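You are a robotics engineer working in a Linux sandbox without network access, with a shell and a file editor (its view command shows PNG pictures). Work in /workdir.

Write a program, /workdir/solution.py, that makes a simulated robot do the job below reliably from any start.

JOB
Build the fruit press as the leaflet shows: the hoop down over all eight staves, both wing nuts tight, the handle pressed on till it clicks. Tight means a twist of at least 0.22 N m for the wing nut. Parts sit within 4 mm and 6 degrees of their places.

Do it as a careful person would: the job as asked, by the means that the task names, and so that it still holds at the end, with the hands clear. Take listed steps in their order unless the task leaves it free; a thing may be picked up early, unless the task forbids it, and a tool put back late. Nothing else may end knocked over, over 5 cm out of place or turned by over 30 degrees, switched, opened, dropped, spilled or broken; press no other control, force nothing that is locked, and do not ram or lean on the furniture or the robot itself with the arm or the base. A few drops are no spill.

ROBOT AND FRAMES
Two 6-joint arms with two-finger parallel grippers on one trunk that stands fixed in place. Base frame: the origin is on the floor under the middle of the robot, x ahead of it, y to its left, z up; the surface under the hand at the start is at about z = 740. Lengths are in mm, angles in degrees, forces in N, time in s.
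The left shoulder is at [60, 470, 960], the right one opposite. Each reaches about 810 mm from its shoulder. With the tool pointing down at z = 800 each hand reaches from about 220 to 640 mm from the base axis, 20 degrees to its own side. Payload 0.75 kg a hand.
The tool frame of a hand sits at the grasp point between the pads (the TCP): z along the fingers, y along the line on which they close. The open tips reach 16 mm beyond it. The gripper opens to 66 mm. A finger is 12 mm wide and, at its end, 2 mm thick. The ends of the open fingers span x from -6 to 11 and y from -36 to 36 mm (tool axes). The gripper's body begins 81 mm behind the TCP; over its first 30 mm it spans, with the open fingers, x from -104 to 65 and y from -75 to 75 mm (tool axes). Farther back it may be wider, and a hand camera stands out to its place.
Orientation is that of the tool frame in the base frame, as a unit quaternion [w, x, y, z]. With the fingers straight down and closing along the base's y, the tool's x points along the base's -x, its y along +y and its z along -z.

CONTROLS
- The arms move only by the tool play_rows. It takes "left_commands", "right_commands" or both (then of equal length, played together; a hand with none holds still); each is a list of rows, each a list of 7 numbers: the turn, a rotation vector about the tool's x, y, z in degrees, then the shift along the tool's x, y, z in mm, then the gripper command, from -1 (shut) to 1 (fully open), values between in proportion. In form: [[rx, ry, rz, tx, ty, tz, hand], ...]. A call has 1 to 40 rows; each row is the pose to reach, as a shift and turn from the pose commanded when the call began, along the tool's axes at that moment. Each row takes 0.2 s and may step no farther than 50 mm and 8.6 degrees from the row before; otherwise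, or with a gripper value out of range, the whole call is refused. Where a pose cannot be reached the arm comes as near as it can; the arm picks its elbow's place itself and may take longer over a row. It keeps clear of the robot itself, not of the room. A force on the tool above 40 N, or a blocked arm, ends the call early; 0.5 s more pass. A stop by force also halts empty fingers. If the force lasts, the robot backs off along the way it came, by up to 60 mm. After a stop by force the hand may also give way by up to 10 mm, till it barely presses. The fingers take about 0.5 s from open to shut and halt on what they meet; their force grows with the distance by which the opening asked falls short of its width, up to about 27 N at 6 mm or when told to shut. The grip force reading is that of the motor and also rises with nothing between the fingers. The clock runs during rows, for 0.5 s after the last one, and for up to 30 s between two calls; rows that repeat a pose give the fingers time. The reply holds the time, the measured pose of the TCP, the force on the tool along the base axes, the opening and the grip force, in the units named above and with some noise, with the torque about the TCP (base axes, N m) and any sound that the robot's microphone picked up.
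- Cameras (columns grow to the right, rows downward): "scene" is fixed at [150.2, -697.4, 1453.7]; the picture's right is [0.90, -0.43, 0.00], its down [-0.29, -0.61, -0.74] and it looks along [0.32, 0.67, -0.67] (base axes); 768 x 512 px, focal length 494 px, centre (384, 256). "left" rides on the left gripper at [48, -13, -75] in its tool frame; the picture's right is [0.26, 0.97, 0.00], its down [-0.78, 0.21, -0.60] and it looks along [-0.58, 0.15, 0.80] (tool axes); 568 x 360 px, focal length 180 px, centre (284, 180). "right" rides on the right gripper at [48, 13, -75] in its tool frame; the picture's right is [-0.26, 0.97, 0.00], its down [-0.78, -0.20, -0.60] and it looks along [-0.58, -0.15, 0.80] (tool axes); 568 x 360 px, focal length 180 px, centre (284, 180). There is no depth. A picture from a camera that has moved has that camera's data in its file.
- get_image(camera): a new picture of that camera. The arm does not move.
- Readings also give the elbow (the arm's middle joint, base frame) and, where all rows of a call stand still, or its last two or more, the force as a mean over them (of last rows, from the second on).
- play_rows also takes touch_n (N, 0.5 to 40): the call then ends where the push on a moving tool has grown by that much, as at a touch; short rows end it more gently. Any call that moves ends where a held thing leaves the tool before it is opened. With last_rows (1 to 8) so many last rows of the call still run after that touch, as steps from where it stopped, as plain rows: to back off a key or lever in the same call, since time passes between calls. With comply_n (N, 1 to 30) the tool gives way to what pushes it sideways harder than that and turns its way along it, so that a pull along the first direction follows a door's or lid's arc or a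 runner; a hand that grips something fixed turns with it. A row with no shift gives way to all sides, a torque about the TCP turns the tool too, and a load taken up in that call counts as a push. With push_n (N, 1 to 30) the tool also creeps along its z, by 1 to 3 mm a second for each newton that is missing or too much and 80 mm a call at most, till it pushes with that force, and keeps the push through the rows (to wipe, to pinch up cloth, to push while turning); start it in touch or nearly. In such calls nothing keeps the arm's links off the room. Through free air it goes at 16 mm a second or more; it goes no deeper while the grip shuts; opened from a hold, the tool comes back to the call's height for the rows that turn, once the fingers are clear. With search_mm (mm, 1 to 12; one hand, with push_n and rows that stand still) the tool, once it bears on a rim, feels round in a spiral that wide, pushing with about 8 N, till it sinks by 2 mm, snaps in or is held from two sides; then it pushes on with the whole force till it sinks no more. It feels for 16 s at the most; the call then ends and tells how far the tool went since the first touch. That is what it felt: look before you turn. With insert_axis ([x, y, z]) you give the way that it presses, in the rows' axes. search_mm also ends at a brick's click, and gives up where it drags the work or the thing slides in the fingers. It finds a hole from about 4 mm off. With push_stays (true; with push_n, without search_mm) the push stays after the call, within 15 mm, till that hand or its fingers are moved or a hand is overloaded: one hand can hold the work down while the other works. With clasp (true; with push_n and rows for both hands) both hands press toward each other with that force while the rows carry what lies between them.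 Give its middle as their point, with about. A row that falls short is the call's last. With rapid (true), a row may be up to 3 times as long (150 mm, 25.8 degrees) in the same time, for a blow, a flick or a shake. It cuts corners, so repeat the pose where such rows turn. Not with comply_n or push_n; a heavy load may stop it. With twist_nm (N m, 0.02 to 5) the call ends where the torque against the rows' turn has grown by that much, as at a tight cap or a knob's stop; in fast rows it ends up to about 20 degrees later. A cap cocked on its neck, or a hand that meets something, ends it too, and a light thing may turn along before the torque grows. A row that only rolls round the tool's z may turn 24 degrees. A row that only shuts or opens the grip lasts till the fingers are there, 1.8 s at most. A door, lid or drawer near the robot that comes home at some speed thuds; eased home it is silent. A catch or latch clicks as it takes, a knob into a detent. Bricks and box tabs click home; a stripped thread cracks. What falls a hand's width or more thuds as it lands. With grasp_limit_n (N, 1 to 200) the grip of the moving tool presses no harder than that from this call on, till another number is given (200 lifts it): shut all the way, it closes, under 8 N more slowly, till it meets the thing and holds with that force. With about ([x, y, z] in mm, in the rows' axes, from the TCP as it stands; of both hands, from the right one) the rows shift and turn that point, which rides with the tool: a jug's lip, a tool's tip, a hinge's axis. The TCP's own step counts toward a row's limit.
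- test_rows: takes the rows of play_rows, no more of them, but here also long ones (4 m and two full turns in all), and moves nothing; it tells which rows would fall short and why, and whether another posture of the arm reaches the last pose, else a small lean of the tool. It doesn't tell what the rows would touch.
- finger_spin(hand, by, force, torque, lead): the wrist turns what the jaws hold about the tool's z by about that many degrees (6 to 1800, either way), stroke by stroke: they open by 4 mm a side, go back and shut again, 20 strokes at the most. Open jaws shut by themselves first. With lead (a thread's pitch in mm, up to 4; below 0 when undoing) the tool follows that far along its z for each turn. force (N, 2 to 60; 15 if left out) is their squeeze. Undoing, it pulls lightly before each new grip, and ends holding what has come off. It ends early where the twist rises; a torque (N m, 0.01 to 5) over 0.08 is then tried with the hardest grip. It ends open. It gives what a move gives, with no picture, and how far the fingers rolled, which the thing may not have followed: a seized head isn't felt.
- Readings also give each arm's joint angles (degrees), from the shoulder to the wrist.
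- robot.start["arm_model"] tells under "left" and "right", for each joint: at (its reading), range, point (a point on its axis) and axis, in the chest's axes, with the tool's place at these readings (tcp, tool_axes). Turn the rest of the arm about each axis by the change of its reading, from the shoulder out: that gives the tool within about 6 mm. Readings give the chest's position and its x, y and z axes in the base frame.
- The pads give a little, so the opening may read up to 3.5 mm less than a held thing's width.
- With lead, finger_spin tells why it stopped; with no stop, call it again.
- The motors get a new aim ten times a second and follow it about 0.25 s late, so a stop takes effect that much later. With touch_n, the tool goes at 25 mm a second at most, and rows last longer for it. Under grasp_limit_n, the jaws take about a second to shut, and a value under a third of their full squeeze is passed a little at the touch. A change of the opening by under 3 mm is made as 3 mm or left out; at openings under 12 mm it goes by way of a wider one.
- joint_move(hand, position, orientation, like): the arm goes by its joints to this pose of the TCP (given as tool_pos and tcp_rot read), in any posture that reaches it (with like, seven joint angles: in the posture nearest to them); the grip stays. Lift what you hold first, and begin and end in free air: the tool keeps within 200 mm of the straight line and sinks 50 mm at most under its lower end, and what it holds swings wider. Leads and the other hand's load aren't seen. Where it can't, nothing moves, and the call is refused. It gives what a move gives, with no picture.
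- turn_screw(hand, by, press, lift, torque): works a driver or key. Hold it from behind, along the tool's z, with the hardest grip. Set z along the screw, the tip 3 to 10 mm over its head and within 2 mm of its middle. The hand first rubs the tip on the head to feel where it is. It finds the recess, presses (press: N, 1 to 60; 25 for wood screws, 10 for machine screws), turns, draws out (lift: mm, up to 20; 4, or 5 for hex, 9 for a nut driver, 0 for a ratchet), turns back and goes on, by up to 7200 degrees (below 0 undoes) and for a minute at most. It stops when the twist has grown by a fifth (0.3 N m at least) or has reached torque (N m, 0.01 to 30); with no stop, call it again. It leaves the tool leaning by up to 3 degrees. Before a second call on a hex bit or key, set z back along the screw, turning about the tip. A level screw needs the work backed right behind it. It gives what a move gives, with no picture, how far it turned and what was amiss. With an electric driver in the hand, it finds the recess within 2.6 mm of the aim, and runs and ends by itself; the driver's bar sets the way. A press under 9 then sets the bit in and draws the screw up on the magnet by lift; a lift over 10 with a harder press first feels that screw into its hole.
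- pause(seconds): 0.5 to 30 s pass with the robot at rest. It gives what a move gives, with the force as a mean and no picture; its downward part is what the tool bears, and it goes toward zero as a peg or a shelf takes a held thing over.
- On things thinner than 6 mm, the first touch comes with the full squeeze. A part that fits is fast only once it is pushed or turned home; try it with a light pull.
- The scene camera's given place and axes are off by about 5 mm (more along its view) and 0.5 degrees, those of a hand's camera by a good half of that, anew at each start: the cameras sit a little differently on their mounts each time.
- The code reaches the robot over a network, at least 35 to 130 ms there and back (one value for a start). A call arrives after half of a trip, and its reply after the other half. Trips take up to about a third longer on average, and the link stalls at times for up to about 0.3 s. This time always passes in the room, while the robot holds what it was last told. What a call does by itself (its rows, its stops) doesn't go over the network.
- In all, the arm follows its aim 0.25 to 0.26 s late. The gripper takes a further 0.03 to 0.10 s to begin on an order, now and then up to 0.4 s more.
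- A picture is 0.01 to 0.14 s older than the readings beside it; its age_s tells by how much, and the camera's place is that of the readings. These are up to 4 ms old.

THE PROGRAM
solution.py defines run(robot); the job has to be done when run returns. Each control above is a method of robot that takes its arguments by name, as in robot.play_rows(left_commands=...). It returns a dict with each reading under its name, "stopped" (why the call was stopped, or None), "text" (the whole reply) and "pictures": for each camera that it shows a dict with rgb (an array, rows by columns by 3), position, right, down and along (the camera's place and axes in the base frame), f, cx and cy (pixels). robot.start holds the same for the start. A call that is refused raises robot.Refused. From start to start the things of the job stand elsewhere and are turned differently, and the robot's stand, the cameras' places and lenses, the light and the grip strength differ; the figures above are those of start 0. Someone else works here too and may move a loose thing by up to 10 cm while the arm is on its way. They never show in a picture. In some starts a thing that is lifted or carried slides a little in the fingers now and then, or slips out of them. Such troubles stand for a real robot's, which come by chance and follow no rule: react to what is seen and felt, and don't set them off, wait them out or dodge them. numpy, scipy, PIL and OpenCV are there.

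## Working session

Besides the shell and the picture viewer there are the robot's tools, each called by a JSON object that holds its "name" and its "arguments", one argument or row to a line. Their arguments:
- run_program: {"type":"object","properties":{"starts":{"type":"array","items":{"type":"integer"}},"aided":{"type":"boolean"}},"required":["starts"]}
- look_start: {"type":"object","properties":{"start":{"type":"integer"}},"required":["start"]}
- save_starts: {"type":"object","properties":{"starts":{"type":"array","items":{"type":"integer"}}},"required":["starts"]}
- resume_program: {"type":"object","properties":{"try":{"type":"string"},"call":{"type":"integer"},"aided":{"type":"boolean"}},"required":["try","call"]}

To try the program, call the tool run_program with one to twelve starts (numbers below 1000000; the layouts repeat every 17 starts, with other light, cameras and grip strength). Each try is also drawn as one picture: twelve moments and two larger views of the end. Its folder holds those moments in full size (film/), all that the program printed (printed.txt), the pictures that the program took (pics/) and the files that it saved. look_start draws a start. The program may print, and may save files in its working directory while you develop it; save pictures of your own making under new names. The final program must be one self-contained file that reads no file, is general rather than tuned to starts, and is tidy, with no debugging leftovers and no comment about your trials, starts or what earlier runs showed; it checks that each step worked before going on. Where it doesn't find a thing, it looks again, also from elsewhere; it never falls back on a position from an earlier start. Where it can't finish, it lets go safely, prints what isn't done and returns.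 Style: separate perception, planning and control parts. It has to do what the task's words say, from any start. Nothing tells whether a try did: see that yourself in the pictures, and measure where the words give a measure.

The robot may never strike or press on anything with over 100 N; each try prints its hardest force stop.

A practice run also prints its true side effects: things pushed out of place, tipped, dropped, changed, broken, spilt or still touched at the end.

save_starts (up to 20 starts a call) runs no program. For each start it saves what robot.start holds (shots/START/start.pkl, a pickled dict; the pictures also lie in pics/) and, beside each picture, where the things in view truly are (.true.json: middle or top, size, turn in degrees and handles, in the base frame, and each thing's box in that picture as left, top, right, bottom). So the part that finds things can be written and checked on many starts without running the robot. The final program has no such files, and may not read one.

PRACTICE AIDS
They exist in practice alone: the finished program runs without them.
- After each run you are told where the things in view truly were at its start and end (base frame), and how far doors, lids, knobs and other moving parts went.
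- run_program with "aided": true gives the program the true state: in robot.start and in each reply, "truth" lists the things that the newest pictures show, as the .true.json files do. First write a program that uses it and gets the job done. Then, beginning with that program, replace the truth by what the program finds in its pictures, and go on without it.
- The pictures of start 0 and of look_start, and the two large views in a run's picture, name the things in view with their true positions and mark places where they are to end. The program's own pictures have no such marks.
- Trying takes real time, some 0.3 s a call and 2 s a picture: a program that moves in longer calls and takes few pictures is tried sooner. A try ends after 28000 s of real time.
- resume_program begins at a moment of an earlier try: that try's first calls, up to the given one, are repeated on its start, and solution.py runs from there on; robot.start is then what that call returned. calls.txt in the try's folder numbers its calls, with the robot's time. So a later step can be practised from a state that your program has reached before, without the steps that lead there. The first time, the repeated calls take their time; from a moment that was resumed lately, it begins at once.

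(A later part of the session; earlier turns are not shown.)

View /workdir/runs/040_start9/film.png

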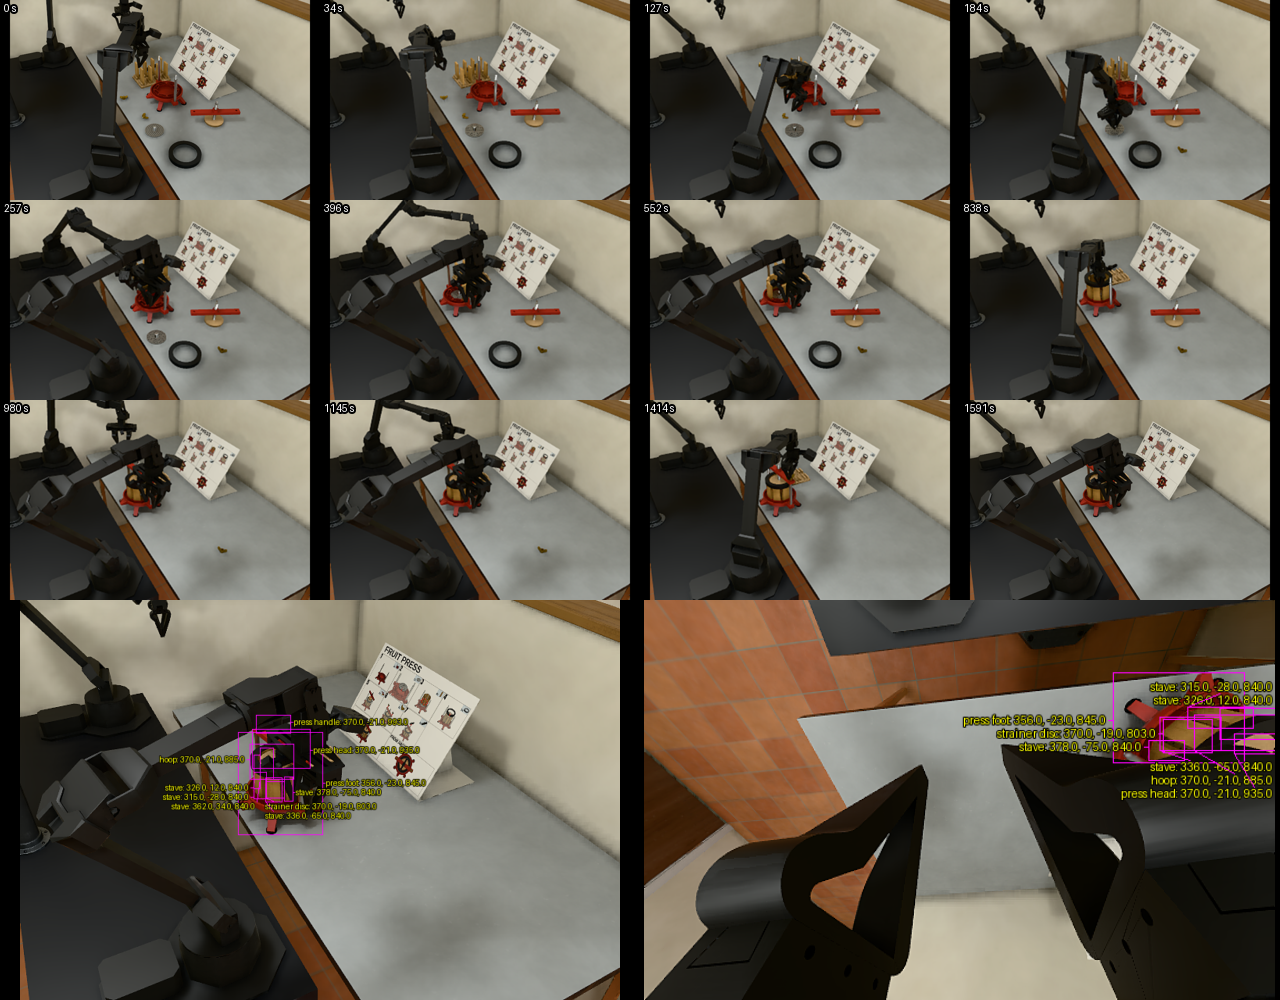

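```bash
cd /workdir; ls; wc -l src/*.py
```

```text
dev
pics
runs
shots
solution.py
src
start0
v
   164 src/a_geometry.py
   113 src/b_shapes.py
   258 src/c_parts.py
   252 src/d_view.py
    86 src/e_track.py
   128 src/e_where.py
   407 src/f_plan.py
   268 src/h_control.py
   410 src/i_hands.py
   157 src/j_job.py
  2243 total
```

```bash
cd /workdir; cat src/a_geometry.py src/b_shapes.py src/c_parts.py
```

```text
"""Builds the fruit press: strainer, eight staves, hoop, head, wing nuts, handle.

Lengths are in mm, angles in degrees, poses are 4 x 4 matrices.  The file has
five parts: geometry, perception, planning, control, and the job's steps.
"""
import contextlib
import copy
import dataclasses
import functools
import itertools
import math

import cv2
import numpy as np
from scipy.optimize import least_squares
from scipy.sparse.csgraph import dijkstra
from scipy.spatial.transform import Rotation

# =============================================================================
# Geometry: poses, the arms, and the shapes of the parts
# =============================================================================

HANDS = ("left", "right")
TABLE_Z = 740.0
UP = np.array([0.0, 0.0, 1.0])
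inv = np.linalg.inv
norm = np.linalg.norm


def pose(rotation=np.eye(3), position=(0, 0, 0)):
    matrix = np.eye(4)
    matrix[:3, :3], matrix[:3, 3] = rotation, position
    return matrix


def shift(x=0.0, y=0.0, z=0.0):
    return pose(position=(x, y, z))


def turn(vector):
    return pose(Rotation.from_rotvec(np.array(vector, float), degrees=True).as_matrix())


def rot_about(axis, angle):
    matrix, a, b = np.eye(4), (axis + 1) % 3, (axis + 2) % 3
    matrix[a, a] = matrix[b, b] = math.cos(math.radians(angle))
    matrix[b, a] = math.sin(math.radians(angle))
    matrix[a, b] = -matrix[b, a]
    return matrix


rot_x, rot_y, rot_z = (functools.partial(rot_about, axis) for axis in range(3))


def turns(count):
    return [rot_z(360 * k / count) for k in range(count)]


def turn_of(matrix):
    return Rotation.from_matrix(matrix[:3, :3]).as_rotvec(degrees=True)


def apply(matrix, points):
    return np.asarray(points, float) @ matrix[:3, :3].T + matrix[:3, 3]


def unit(vector):
    return vector / np.maximum(norm(vector, axis=-1, keepdims=True), 1e-9)


def heading(vector):
    return math.degrees(math.atan2(vector[1], vector[0]))


def wrap(angle, period=360.0):
    return (angle + period / 2) % period - period / 2


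def angle_between(a, b):
    return np.degrees(np.arccos(np.clip(unit(a) @ unit(b), -1, 1)))


def swing(source, target):
    """The least turn that takes one direction to another."""
    return turn(unit(np.cross(source, target)) * angle_between(source, target))


def on_table(x, y, yaw=0.0):
    return shift(x, y, TABLE_Z) @ rot_z(yaw)


def twist(matrix):
    """A small pose change as six numbers: shift, then turn."""
    return np.r_[matrix[:3, 3], turn_of(matrix)]


def untwist(vector):
    return pose(turn(vector[3:])[:3, :3], vector[:3])


def between(first, second, share):
    return first @ untwist(share * twist(inv(first) @ second))


SHOULDER = {"left": np.array([60.0, 470.0, 960.0]), "right": np.array([60.0, -470.0, 960.0])}
SENSE = {"left": -1, "right": 1}
UPPER_ARM, FOREARM, WRIST, CRANK = 305.85, 300.0, 199.8, 11.227
JOINT_RANGE = np.array([[-60, 100], [-70, 70], [20, 158], [-120, 120], [13, 123], [-170, 170.0]])
FULL_REACH = 598.0
POINTING_DOWN = pose(np.diag([-1.0, 1.0, -1.0]))


def other(hand):
    return HANDS[hand == "left"]


def elbow_of(hand, joints):
    return shift(*SHOULDER[hand]) @ rot_z(SENSE[hand] * joints[0]) @ rot_y(joints[1] + CRANK) @ shift(z=UPPER_ARM)


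def forward(hand, joints):
    sense = SENSE[hand]
    wrist = elbow_of(hand, joints) @ rot_y(joints[2] - CRANK) @ shift(z=FOREARM) @ rot_z(sense * joints[3])
    return wrist @ rot_y(joints[4]) @ rot_z(sense * joints[5]) @ shift(z=WRIST)


def jacobian(hand, joints, point):
    """The shift of a point of the tool (m) and the turn (rad) for each radian of each joint, in the base frame."""
    tool = forward(hand, joints)
    moved = [forward(hand, joints + step) for step in 0.01 * np.eye(6)]
    return np.array([[*(apply(new, point) - apply(tool, point)) / 1000, *np.radians(turn_of(new @ inv(tool)))]
                     for new in moved]).T / np.radians(0.01)


def stretch(hand, tool):
    """The distance from the shoulder to the wrist."""
    return norm(tool[:3, 3] - WRIST * tool[:3, 2] - SHOULDER[hand])


def inverse(hand, tool):
    """The joint angles for a tool pose with the elbow up; beyond reach, those of the straight arm."""
    sense = SENSE[hand]
    wrist = tool[:3, 3] - WRIST * tool[:3, 2] - SHOULDER[hand]
    bend = np.arccos(np.clip((wrist @ wrist - UPPER_ARM ** 2 - FOREARM ** 2) / (2 * UPPER_ARM * FOREARM), -1, 1))
    lean = np.degrees(np.arctan2(norm(wrist[:2]), wrist[2])
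                      - np.arctan2(FOREARM * np.sin(bend), UPPER_ARM + FOREARM * np.cos(bend)))
    local = (rot_z(heading(wrist)) @ rot_y(lean + np.degrees(bend))).T @ tool
    return np.array([sense * heading(wrist), lean - CRANK, np.degrees(bend) + CRANK, sense * heading(local[:2, 2]),
                     np.degrees(np.arccos(np.clip(local[2, 2], -1, 1))), sense * heading(local[2, :2] * (-1, 1))])


def allowed(joints):
    return bool((joints > JOINT_RANGE[:, 0]).all() and (joints < JOINT_RANGE[:, 1]).all())


def reachable(hand, tool):
    return stretch(hand, tool) <= FULL_REACH and allowed(inverse(hand, tool))


def outward(hand, point, lean=0.0, roll=0.0):
    """The tool at a point, pointing down but leaning away from its shoulder, then rolled."""
    away = heading(np.asarray(point, float) - SHOULDER[hand])
    return shift(*point) @ rot_z(away) @ rot_y(-lean) @ POINTING_DOWN @ rot_z(roll)


def loft(*rings):
    """A closed body through polygons that run counter-clockwise, seen from the last."""
    count = len(rings[0])
    faces = [list(range(count))[::-1], [count * (len(rings) - 1) + i for i in range(count)]]
    for level in range(len(rings) - 1):
        faces += band(level * count, (level + 1) * count, count)
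    return np.vstack(rings).astype(float), faces


def band(first, second, count):
    return [[first + i, first + (i + 1) % count, second + (i + 1) % count, second + i] for i in range(count)]


def circle(radius, z, count, phase=0.0):
    angles = np.radians(phase + 360.0 * np.arange(count) / count)
    return np.c_[radius * np.cos(angles), radius * np.sin(angles), np.full(count, z)]


def lathe(profile, count=24, phase=0.0):
    """A turned body; the profile lists (radius, z) from its underside round to its top."""
    return loft(*[circle(radius, z, count, phase) for radius, z in profile])


def ring(profile, count=48):
    vertices = np.vstack([circle(radius, z, count) for radius, z in profile])
    levels = len(profile)
    return vertices, [f for k in range(levels) for f in band(k * count, (k + 1) % levels * count, count)]


def prism(outline, low, high):
    return loft([(x, y, low) for x, y in outline], [(x, y, high) for x, y in outline])


def box(x0, x1, y0, y1, z0, z1):
    return prism([(x0, y0), (x1, y0), (x1, y1), (x0, y1)], z0, z1)


def placed(matrix, body):
    return apply(matrix, body[0]), body[1]


class Shape:
    """A part's surface as coloured bodies, with points strung along its edges."""

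    def __init__(self, bodies, spacing=2.5):
        self.vertices = np.vstack([body[0] for _, body in bodies])
        self.colours = sorted({colour for colour, _ in bodies})
        self.hulls, triangles, sides, start = [], [], {}, 0
        for colour, (vertices, faces) in bodies:
            self.hulls.append(slice(start, start + len(vertices)))
            for face in faces:
                corners = vertices[face]
                normal = unit(np.cross(corners, np.roll(corners, -1, 0)).sum(0))
                face = [start + i for i in face]
                tint = self.colours.index(colour)
                triangles += [(face[0], face[k], face[k + 1], tint) for k in range(1, len(face) - 1)]
                for a, b in zip(face, face[1:] + face[:1]):
                    sides.setdefault((min(a, b), max(a, b), tint), []).append(normal)
            start += len(vertices)
        self.triangles, self.triangle_tint = np.array(triangles)[:, :3], np.array(triangles)[:, 3]
        ends = np.array(list(sides))
        normals = np.array([pair[:2] for pair in sides.values()])
        spans = self.vertices[ends[:, 1]] - self.vertices[ends[:, 0]]
        counts = np.round(norm(spans, axis=1) / spacing + 0.2).astype(int)
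        edge = np.repeat(np.arange(len(ends)), counts)
        self.share = np.concatenate([(np.arange(n) + 0.5) / max(n, 1) for n in counts])
        self.ends = ends[edge, :2]
        self.points = self.vertices[ends[edge, 0]] + spans[edge] * self.share[:, None]
        self.steps = spans[edge] / counts[edge, None]
        self.normals, self.tint = normals[edge], ends[edge, 2]
        self.sharp = (self.normals[:, 0] * self.normals[:, 1]).sum(1) < np.cos(np.radians(35))
        self.centre = (self.vertices.min(0) + self.vertices.max(0)) / 2
        self.radius = norm(self.vertices - self.centre, axis=1).max()


    def cloud(self):
        """Points all over the surface, about 4 mm apart."""
        corners = self.vertices[self.triangles]
        areas = norm(np.cross(corners[:, 1] - corners[:, 0], corners[:, 2] - corners[:, 0]), axis=1) / 2
        corners = np.repeat(corners, np.round(areas / 8).astype(int), axis=0)
        shares = np.random.default_rng(0).dirichlet((1, 1, 1), len(corners))
        points = np.vstack([self.vertices, self.points, np.einsum("nk,nkj->nj", shares, corners)])
        return points[np.unique(np.floor(points / 4), axis=0, return_index=True)[1]]

    def boxes(self):
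        return [box(*np.c_[self.vertices[hull].min(0), self.vertices[hull].max(0)].ravel()) for hull in self.hulls]


class Solid:
    """Six-sided convex blocks, each with a margin round it, for measuring clearances."""

    def __init__(self, blocks):
        self.corners = np.vstack([vertices for (vertices, _), _ in blocks])
        self.margins = np.repeat([margin for _, margin in blocks], 8)
        planes = []
        for (vertices, faces), margin in blocks:
            for face in faces:
                normal = unit(np.cross(vertices[face], np.roll(vertices[face], -1, 0)).sum(0))
                planes.append([*normal, -(vertices @ normal).max() - margin])
        self.planes = np.array(planes, np.float32)

    def clearance(self, place, cloud, limit):
        corners = apply(place, self.corners)
        result = min(limit, (corners[:, 2] - self.margins).min() - TABLE_Z + 4)
        border = limit + self.margins.max()
        near = cloud[((cloud > corners.min(0) - border) & (cloud < corners.max(0) + border)).all(1)]
        if len(near):
            heights = self.planes[:, :3] @ apply(inv(place), near).T.astype(np.float32) + self.planes[:, 3:]
            result = min(result, heights.reshape(-1, 6, len(near)).max(1).min())
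        return float(result)

def finger_shape(side):
    tip = [(-1.9, 0, 16.2), (8.1, 0, 16.7), (8.1, 1.6, 16.7), (-1.9, 1.6, 16.2)]
    root = [(-26.6, 6.8, -55), (22.3, 7.3, -55), (22.3, 34.2, -55), (-25, 24, -55)]
    bodies = [loft(root, tip), box(-17.8, 21.5, 7.1, 27, -85, -55),
              placed(shift(17.8, 0, -49) @ rot_x(-90), lathe([(9.4, 7.7), (9.4, 26.5)], 16))]
    if side < 0:
        bodies = [(vertices * (1, -1, 1), [face[::-1] for face in faces]) for vertices, faces in bodies]
    return bodies


FINGERS = {side: Shape([("black", body) for body in finger_shape(side)]) for side in (1, -1)}


def fingers_at(tool, gap):
    return [(FINGERS[side], tool @ shift(y=side * gap / 2)) for side in (1, -1)]


def jaws_shape(gap):
    return Shape([("black", placed(shift(y=side * gap / 2), body))
                  for side in (1, -1) for body in finger_shape(side)], 1.5)


def gripper_blocks(hand, gap):
    camera_y = 13 * SENSE[hand]
    housing = [box(-27, 32, -72, 72, -101, -76), box(38, 65, camera_y - 13, camera_y + 13, -92, -68),
               box(-104, -20, -22, 22, -137, -97), box(-27, 27, -27, 27, -170, -101), box(-33, 33, -35, 35, -230, -170)]
    blocks = [(block, 5.0) for block in housing]
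    for side in (1, -1):
        knuckle = box(8, 27, *sorted((7 * side, 27 * side)), -59, -40)
        for block in (*finger_shape(side)[:2], knuckle):
            blocks.append((placed(shift(y=side * gap / 2), block), 0.0))
    return blocks


@functools.lru_cache(maxsize=None)
def gripper_solid(hand, gap):
    return Solid(gripper_blocks(hand, gap))


FOREARM_SOLID = Solid([(box(-28, 28, -30, 30, 0, FOREARM), 5.0)])
FINGERTIP = np.array([3.0, 0.0, 16.0])

POST_X, POST_TOP, SHOULDER_Z, RIM_RADIUS, RIM_TOP = 100.8, 211.0, 185.8, 82.4, 61.6
FLOOR_Z, WALL_TOP, POCKET_RADIUS, HOOP_Z = 49.8, 65.8, 55.2, 134.8


def foot_shape():
    """The foot; its spout is drawn on both sides, so that it does not matter which way round it stands."""
    def octagon(profile):
        return placed(rot_z(22.5), ring([(r / np.cos(np.pi / 8), z) for r, z in profile], 8))

    def wedge(inner, outer, half, z):
        return [(inner, -0.3, z), (outer, -half, z), (outer, half, z), (inner, 0.3, z)]

    def pad(inner, outer, half, z):
        return [(inner, -half, z), (outer, -half, z), (outer, half, z), (inner, half, z)]

    def spout(y, half, low, high):
        return [(-half, y, low), (half, y, low), (half, y, high), (-half, y, high)]

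    red = [lathe([(75.9, 36.1), (85.4, 49.2), (85.4, RIM_TOP), (79.3, RIM_TOP), (79.3, FLOOR_Z)], 48),
           octagon([(49.9, FLOOR_Z), (49.9, 62.4), (48.2, WALL_TOP), (46.3, WALL_TOP), (46.3, FLOOR_Z)]),
           octagon([(64.6, FLOOR_Z), (64.6, WALL_TOP), (62.8, WALL_TOP), (60.5, 62.1), (60.5, FLOOR_Z)])]
    red += [placed(same, loft(spout(-81.4, 16, 42, 59.4), spout(-112.6, 7.1, 42.5, 47))) for same in turns(2)]
    red += [placed(rot_z(22.5 + 45 * k), loft(wedge(48.3, 63.1, 6.7, 61.8), wedge(51.4, 63.6, 5.4, WALL_TOP)))
            for k in range(8)]
    red += [placed(rot_z(45 + 90 * k), loft(pad(89.4, 107.2, 9.3, 3), pad(54.5, 75.8, 12.2, 38))) for k in range(4)]
    red += [placed(rot_z(a), box(82.4, 114, -12.9, 12.9, 41.5, 59.1)) for a in (0, 180)]
    pads = [placed(rot_z(45 + 90 * k) @ shift(98.5), lathe([(14.1, 0), (14.1, 3)], 16)) for k in range(4)]
    post = lathe([(7, 59.1), (7, SHOULDER_Z), (4, SHOULDER_Z), (4, POST_TOP - 1), (3, POST_TOP)], 16)
    return Shape([("red", body) for body in red] + [("black", body) for body in pads]
                 + [("steel", placed(shift(x), post)) for x in (POST_X, -POST_X)])


def rack_shape():
    walls = [box(x - 21.9, x + 21.9, y + side * 10 - 3.3, y + side * 10 + 3.3, 11.5, 26)
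             for x, y in RACK_SLOTS for side in (1, -1)]
    return Shape([("wood", body) for body in [box(-64.7, 64.7, -94.7, 94.7, 0, 11.5), *walls]])


def stave_shape():
    def section(inset, z):
        return [(x * (17.1 - inset), y * (5.1 - inset), z) for x, y in ((-1, -1), (1, -1), (1, 1), (-1, 1))]

    return Shape([("wood", loft(section(1.2, 0), section(0, 4), section(0, 96), section(1.2, 100)))], 2.0)


def head_shape():
    spindle = lathe([(7.4, 10), (7.4, PEG_ROOT), (4.9, PEG_ROOT), (4.9, 117.4), (3.5, PEG_TOP)], 16)
    holes = [("hole", placed(shift(x), lathe([(4.6, BAR_TOP - 0.1), (4.6, BAR_TOP + 0.1)], 12)))
             for x in (POST_X, -POST_X)]
    return Shape([("wood", lathe([(46.2, 0), (46.2, 10)], 40)), ("red", box(-116, 116, -14, 14, BAR_LOW, BAR_TOP)),
                  ("red", lathe([(15.9, BAR_TOP), (14, 75)])), ("steel", spindle), *holes])


def nut_shape(colour="brass"):
    wing = prism([(8.7, 0.1), (13.7, 3.7), (21, 12.3), (19.9, 22), (13.2, 21.9), (5.2, 12)], -1.8, 1.8)
    return Shape([(colour, ring([(4.2, 0), (9.1, 0), (9.1, 12.2), (4.2, 12.2)], 16))]
                 + [(colour, placed(rot_z(a) @ rot_x(90), wing)) for a in (0, 180)], 1.5)


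def handle_shape():
    def section(scale, y):
        corners = [(-5, -6), (5, -6), (7, -4), (7, 4), (5, 6), (-5, 6), (-7, 4), (-7, -4)]
        return [(x * scale, y, 10 + z * scale) for x, z in corners]

    bar = loft(section(0.75, 55), section(1, 53), section(1, -53), section(0.75, -55))
    return Shape([("black", lathe([(12.9, 0), (12.9, 19.5), (6.5, 23)], 20)), ("black", bar)], 2.0)


RACK_SLOTS = [(x, y) for x in (-35, 35) for y in (-75, -25, 25, 75)]
BAR_LOW, BAR_TOP, PEG_ROOT, PEG_TOP = 49.5, 62.5, 105.3, 121.0
FOOT, RACK, HEAD, NUT, HANDLE = foot_shape(), rack_shape(), head_shape(), nut_shape(), handle_shape()
STAVE = stave_shape()
HOOP = Shape([("black", ring([(66, 0), (69.5, 0), (69.5, 18), (51.3, 18), (51.3, 15)]))])
DISC = Shape([("steel", lathe([(44.5, 0), (44.5, 2)], 40)), ("steel", lathe([(7, 2), (7, 25), (6, 26)], 16))])

UPRIGHT, NUT_ROLL = np.eye(4), 20.5


def resting(shape, turned):
    """The pose of a shape that is turned so and lies on the origin."""
    return shift(*-apply(turned, shape.centre)[:2], -apply(turned, shape.vertices)[:, 2].min()) @ turned


class Grasp:
    """A way to hold a part: the tool's pose in the part's frame.

    A lean above 0 puts the camera underneath.  Fingers that approach askew turn the part as they shut.
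    With a tilt the part is left on its edge, to drop flat by itself.
    """

    def __init__(self, name, frame, width, depth, lean, skew, cost):
        self.name, self.width, self.lean, self.cost, self.skew, self.tilt = name, width, lean, cost, skew, None
        self.tool, self.approach = (frame @ rot_z(angle) @ POINTING_DOWN @ rot_y(-lean) @ shift(z=depth)
                                    @ shift(*-FINGERTIP) for angle in (0, skew))


def pinch(name, centre, yaw, width, depth, leans, cost=0.0, best=5.0, skew=0.0, frame=UPRIGHT):
    """The grasps that close on the same spots; the tips reach so deep past the centre."""
    return [Grasp(name, frame @ shift(*centre) @ rot_z(yaw), width, depth, lean, skew,
                  cost + (0 if best is None else ((lean - best) / 25) ** 2)) for lean in leans]


def nut_grasps():
    """By the tips of its wings, also when it has rolled onto one of them; and, far out, across its body."""
    grasps = [grasp for lean in range(-140, 141, 5) for grasp in pinch(
        "tips", (0, 0, 14.5), 90, 41, 5 + 2 * max(0, 1 - abs(abs(lean) - 90) / 25), [lean], best=None)]
    grasps += [grasp for way in (1, -1) for side in (1, -1) for grasp in pinch(
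        "rolled", (0, 0, 15), 90 + way * NUT_ROLL, 39.5, 8.5, side * np.arange(45, 136, 10), 1.5, None)]
    for grasp in [copy.copy(grasp) for grasp in grasps if 45 <= abs(grasp.lean) <= 75]:
        axis = grasp.tool[:3, 1] * np.sign(grasp.lean)
        edge = shift(*np.cross(axis, UP) * 9)
        grasp.tilt, grasp.cost = edge @ turn(22 * axis) @ inv(edge), grasp.cost + 2
        grasps.append(grasp)
    return grasps + [grasp for x, y, yaw, width in ((0, 2.5, 0, 17), (-4, -1.7, 45, 36), (4, -1.7, -45, 36))
                     for flip in (0, 180) for grasp in pinch("sides", (x, y, 9), yaw + flip, width, 5, FAR_LEANS[3:], 8,
                                                             None, frame=inv(resting(NUT, rot_x(90))))]


@dataclasses.dataclass(eq=False)
class Kind:
    """A kind of part: shape, colour, the turns that leave it the same, how it can be held and how it can rest."""

    name: str
    shape: Shape
    colour: str
    symmetry: list
    grasps: list = ()
    lying: list = ()            # the turns from upright in which it may also rest
    confusion: float = 120.0    # its outline from above may look alike when it is turned by this much
    lips: list = ((0, 0, 0),)   # the points that have to meet their places as it is fitted
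    play: tuple = (3.5, 4.0)    # how far it may be tilted and turned in its place
    faint: float = 0.45         # the least support of a fit that counts as a sighting
    fitted: Shape = None        # its shape off the table, where it may mirror other colours

    def __post_init__(self):
        self.rests = [UPRIGHT, *(resting(self.shape, way) for way in self.lying)]
        self.fitted = self.fitted or self.shape


FAR_LEANS = (-45, -35, -20, 0, 20, 30, 35, 40, 45, 50, 55)
KINDS = {kind.name: kind for kind in [
    Kind("foot", FOOT, "red", turns(2), confusion=20.0),
    Kind("rack", RACK, "wood", turns(2)),
    Kind("disc", DISC, "speckled", turns(24), pinch("knob", (0, 0, 17), 0, 14, 9, range(-10, 51, 10)),
         play=(4.5, 180)),
    Kind("stave", STAVE, "wood", turns(2),
         pinch("faces", (0, 0, 91), 0, 10, 10, range(-15, 41, 5))
         + pinch("edges", (0, 0, 91), 90, 34, 10, range(-15, 41, 5))),
    Kind("hoop", HOOP, "black", turns(24),
         [grasp for yaw in (90, -90) for grasp in pinch("wall", (60.4, 0, 12), yaw, 18, 6, range(-10, 41, 10))],
         play=(3.5, 180)),
    Kind("head", HEAD, "red", turns(2),
         [grasp for yaw in range(0, 180, 15) for grasp in pinch(
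             "along" if abs(yaw - 90) < 20 else "across", (0, 0, 90), yaw, 15, 9, range(-10, 51, 10), best=15)],
         lips=[(POST_X, 0, BAR_LOW), (-POST_X, 0, BAR_LOW)]),
    Kind("nut", NUT, "brass", turns(2), nut_grasps(),
         [rot_x(90), rot_x(90) @ rot_z(NUT_ROLL), rot_x(90) @ rot_z(-NUT_ROLL), rot_x(126)],
         play=(7, 180), faint=0.38, fitted=nut_shape("any")),
    Kind("handle", HANDLE, "black", turns(2), pinch("hub", (0, 0, 13), 90, 26, 7, range(-10, 51, 10))
         + [grasp for yaw in (68, 112) for grasp in pinch("hub", (0, 0, 15), yaw, 26, 5, range(-30, 51, 10), 2)]
         + [grasp for y in (-40, 40) for skew in (0, 25, -25, 45, -45)
            for grasp in pinch("bar", (0, y, 12), 90, 14, 5, FAR_LEANS, 8 + abs(skew) / 10, skew=skew)],
         play=(10, 3.5), faint=0.4),
]}


class Thing:
    """A part as last seen.

    rest is its pose over the spot of the table that it stands on, and doubt how far off it may be.
    seat is the thing that it sits on, and entry how far it has to rise to come free of that.
    berths are those between which it was last carried.
    """

    def __init__(self, kind, place, rest=UPRIGHT, doubt=8.0):
        self.kind, self.name, self.colour = kind, kind.name, kind.colour
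        self.place, self.rest, self.doubt = place, rest, doubt
        self.seat, self.entry, self.berths, self.lost, self.fast = None, 0.0, [], False, False

    @property
    def shape(self):
        return self.kind.fitted if self.seat else self.kind.shape

    @property
    def centre(self):
        return apply(self.place, self.shape.centre)

    def put(self, place, seat, entry):
        """Notes that it was left in this pose."""
        self.place, self.seat, self.entry, self.doubt = place, seat, entry, 1.5
        place = seat.levelled() @ inv(seat.place) @ place if seat else place
        self.rest = shift(*-place[:2, 3], -TABLE_Z) @ place

    def levelled(self):
        """The nearest pose in which it rests as it should."""
        turned = self.place @ inv(self.rest)
        level = on_table(0, 0, heading((turned[0, 0] + turned[1, 1], turned[1, 0] - turned[0, 1]))) @ self.rest
        return shift(*(self.centre - apply(level, self.shape.centre))[:2]) @ level

    def hunches(self):
        """Twins of it where it was last seen, and in the berths between which it was carried."""
        yield copy.copy(self)
        for berth in self.berths:
            twin = copy.copy(self)
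            twin.put(berth.place, berth.base, berth.entry)
            yield twin

    def tumbled(self):
        """Twins of it in the other ways in which it may have come to rest on the same spot."""
        for rest in () if self.seat else self.kind.rests:
            rest = max((rest @ same for same in self.kind.symmetry), key=lambda rest: rest[2, :3] @ self.rest[2, :3])
            if 10 < angle_between(rest[2, :3], self.rest[2, :3]) < 50:
                twin = Thing(self.kind, self.place, rest, max(self.doubt, 3.0))
                twin.place = twin.levelled()
                yield twin
```

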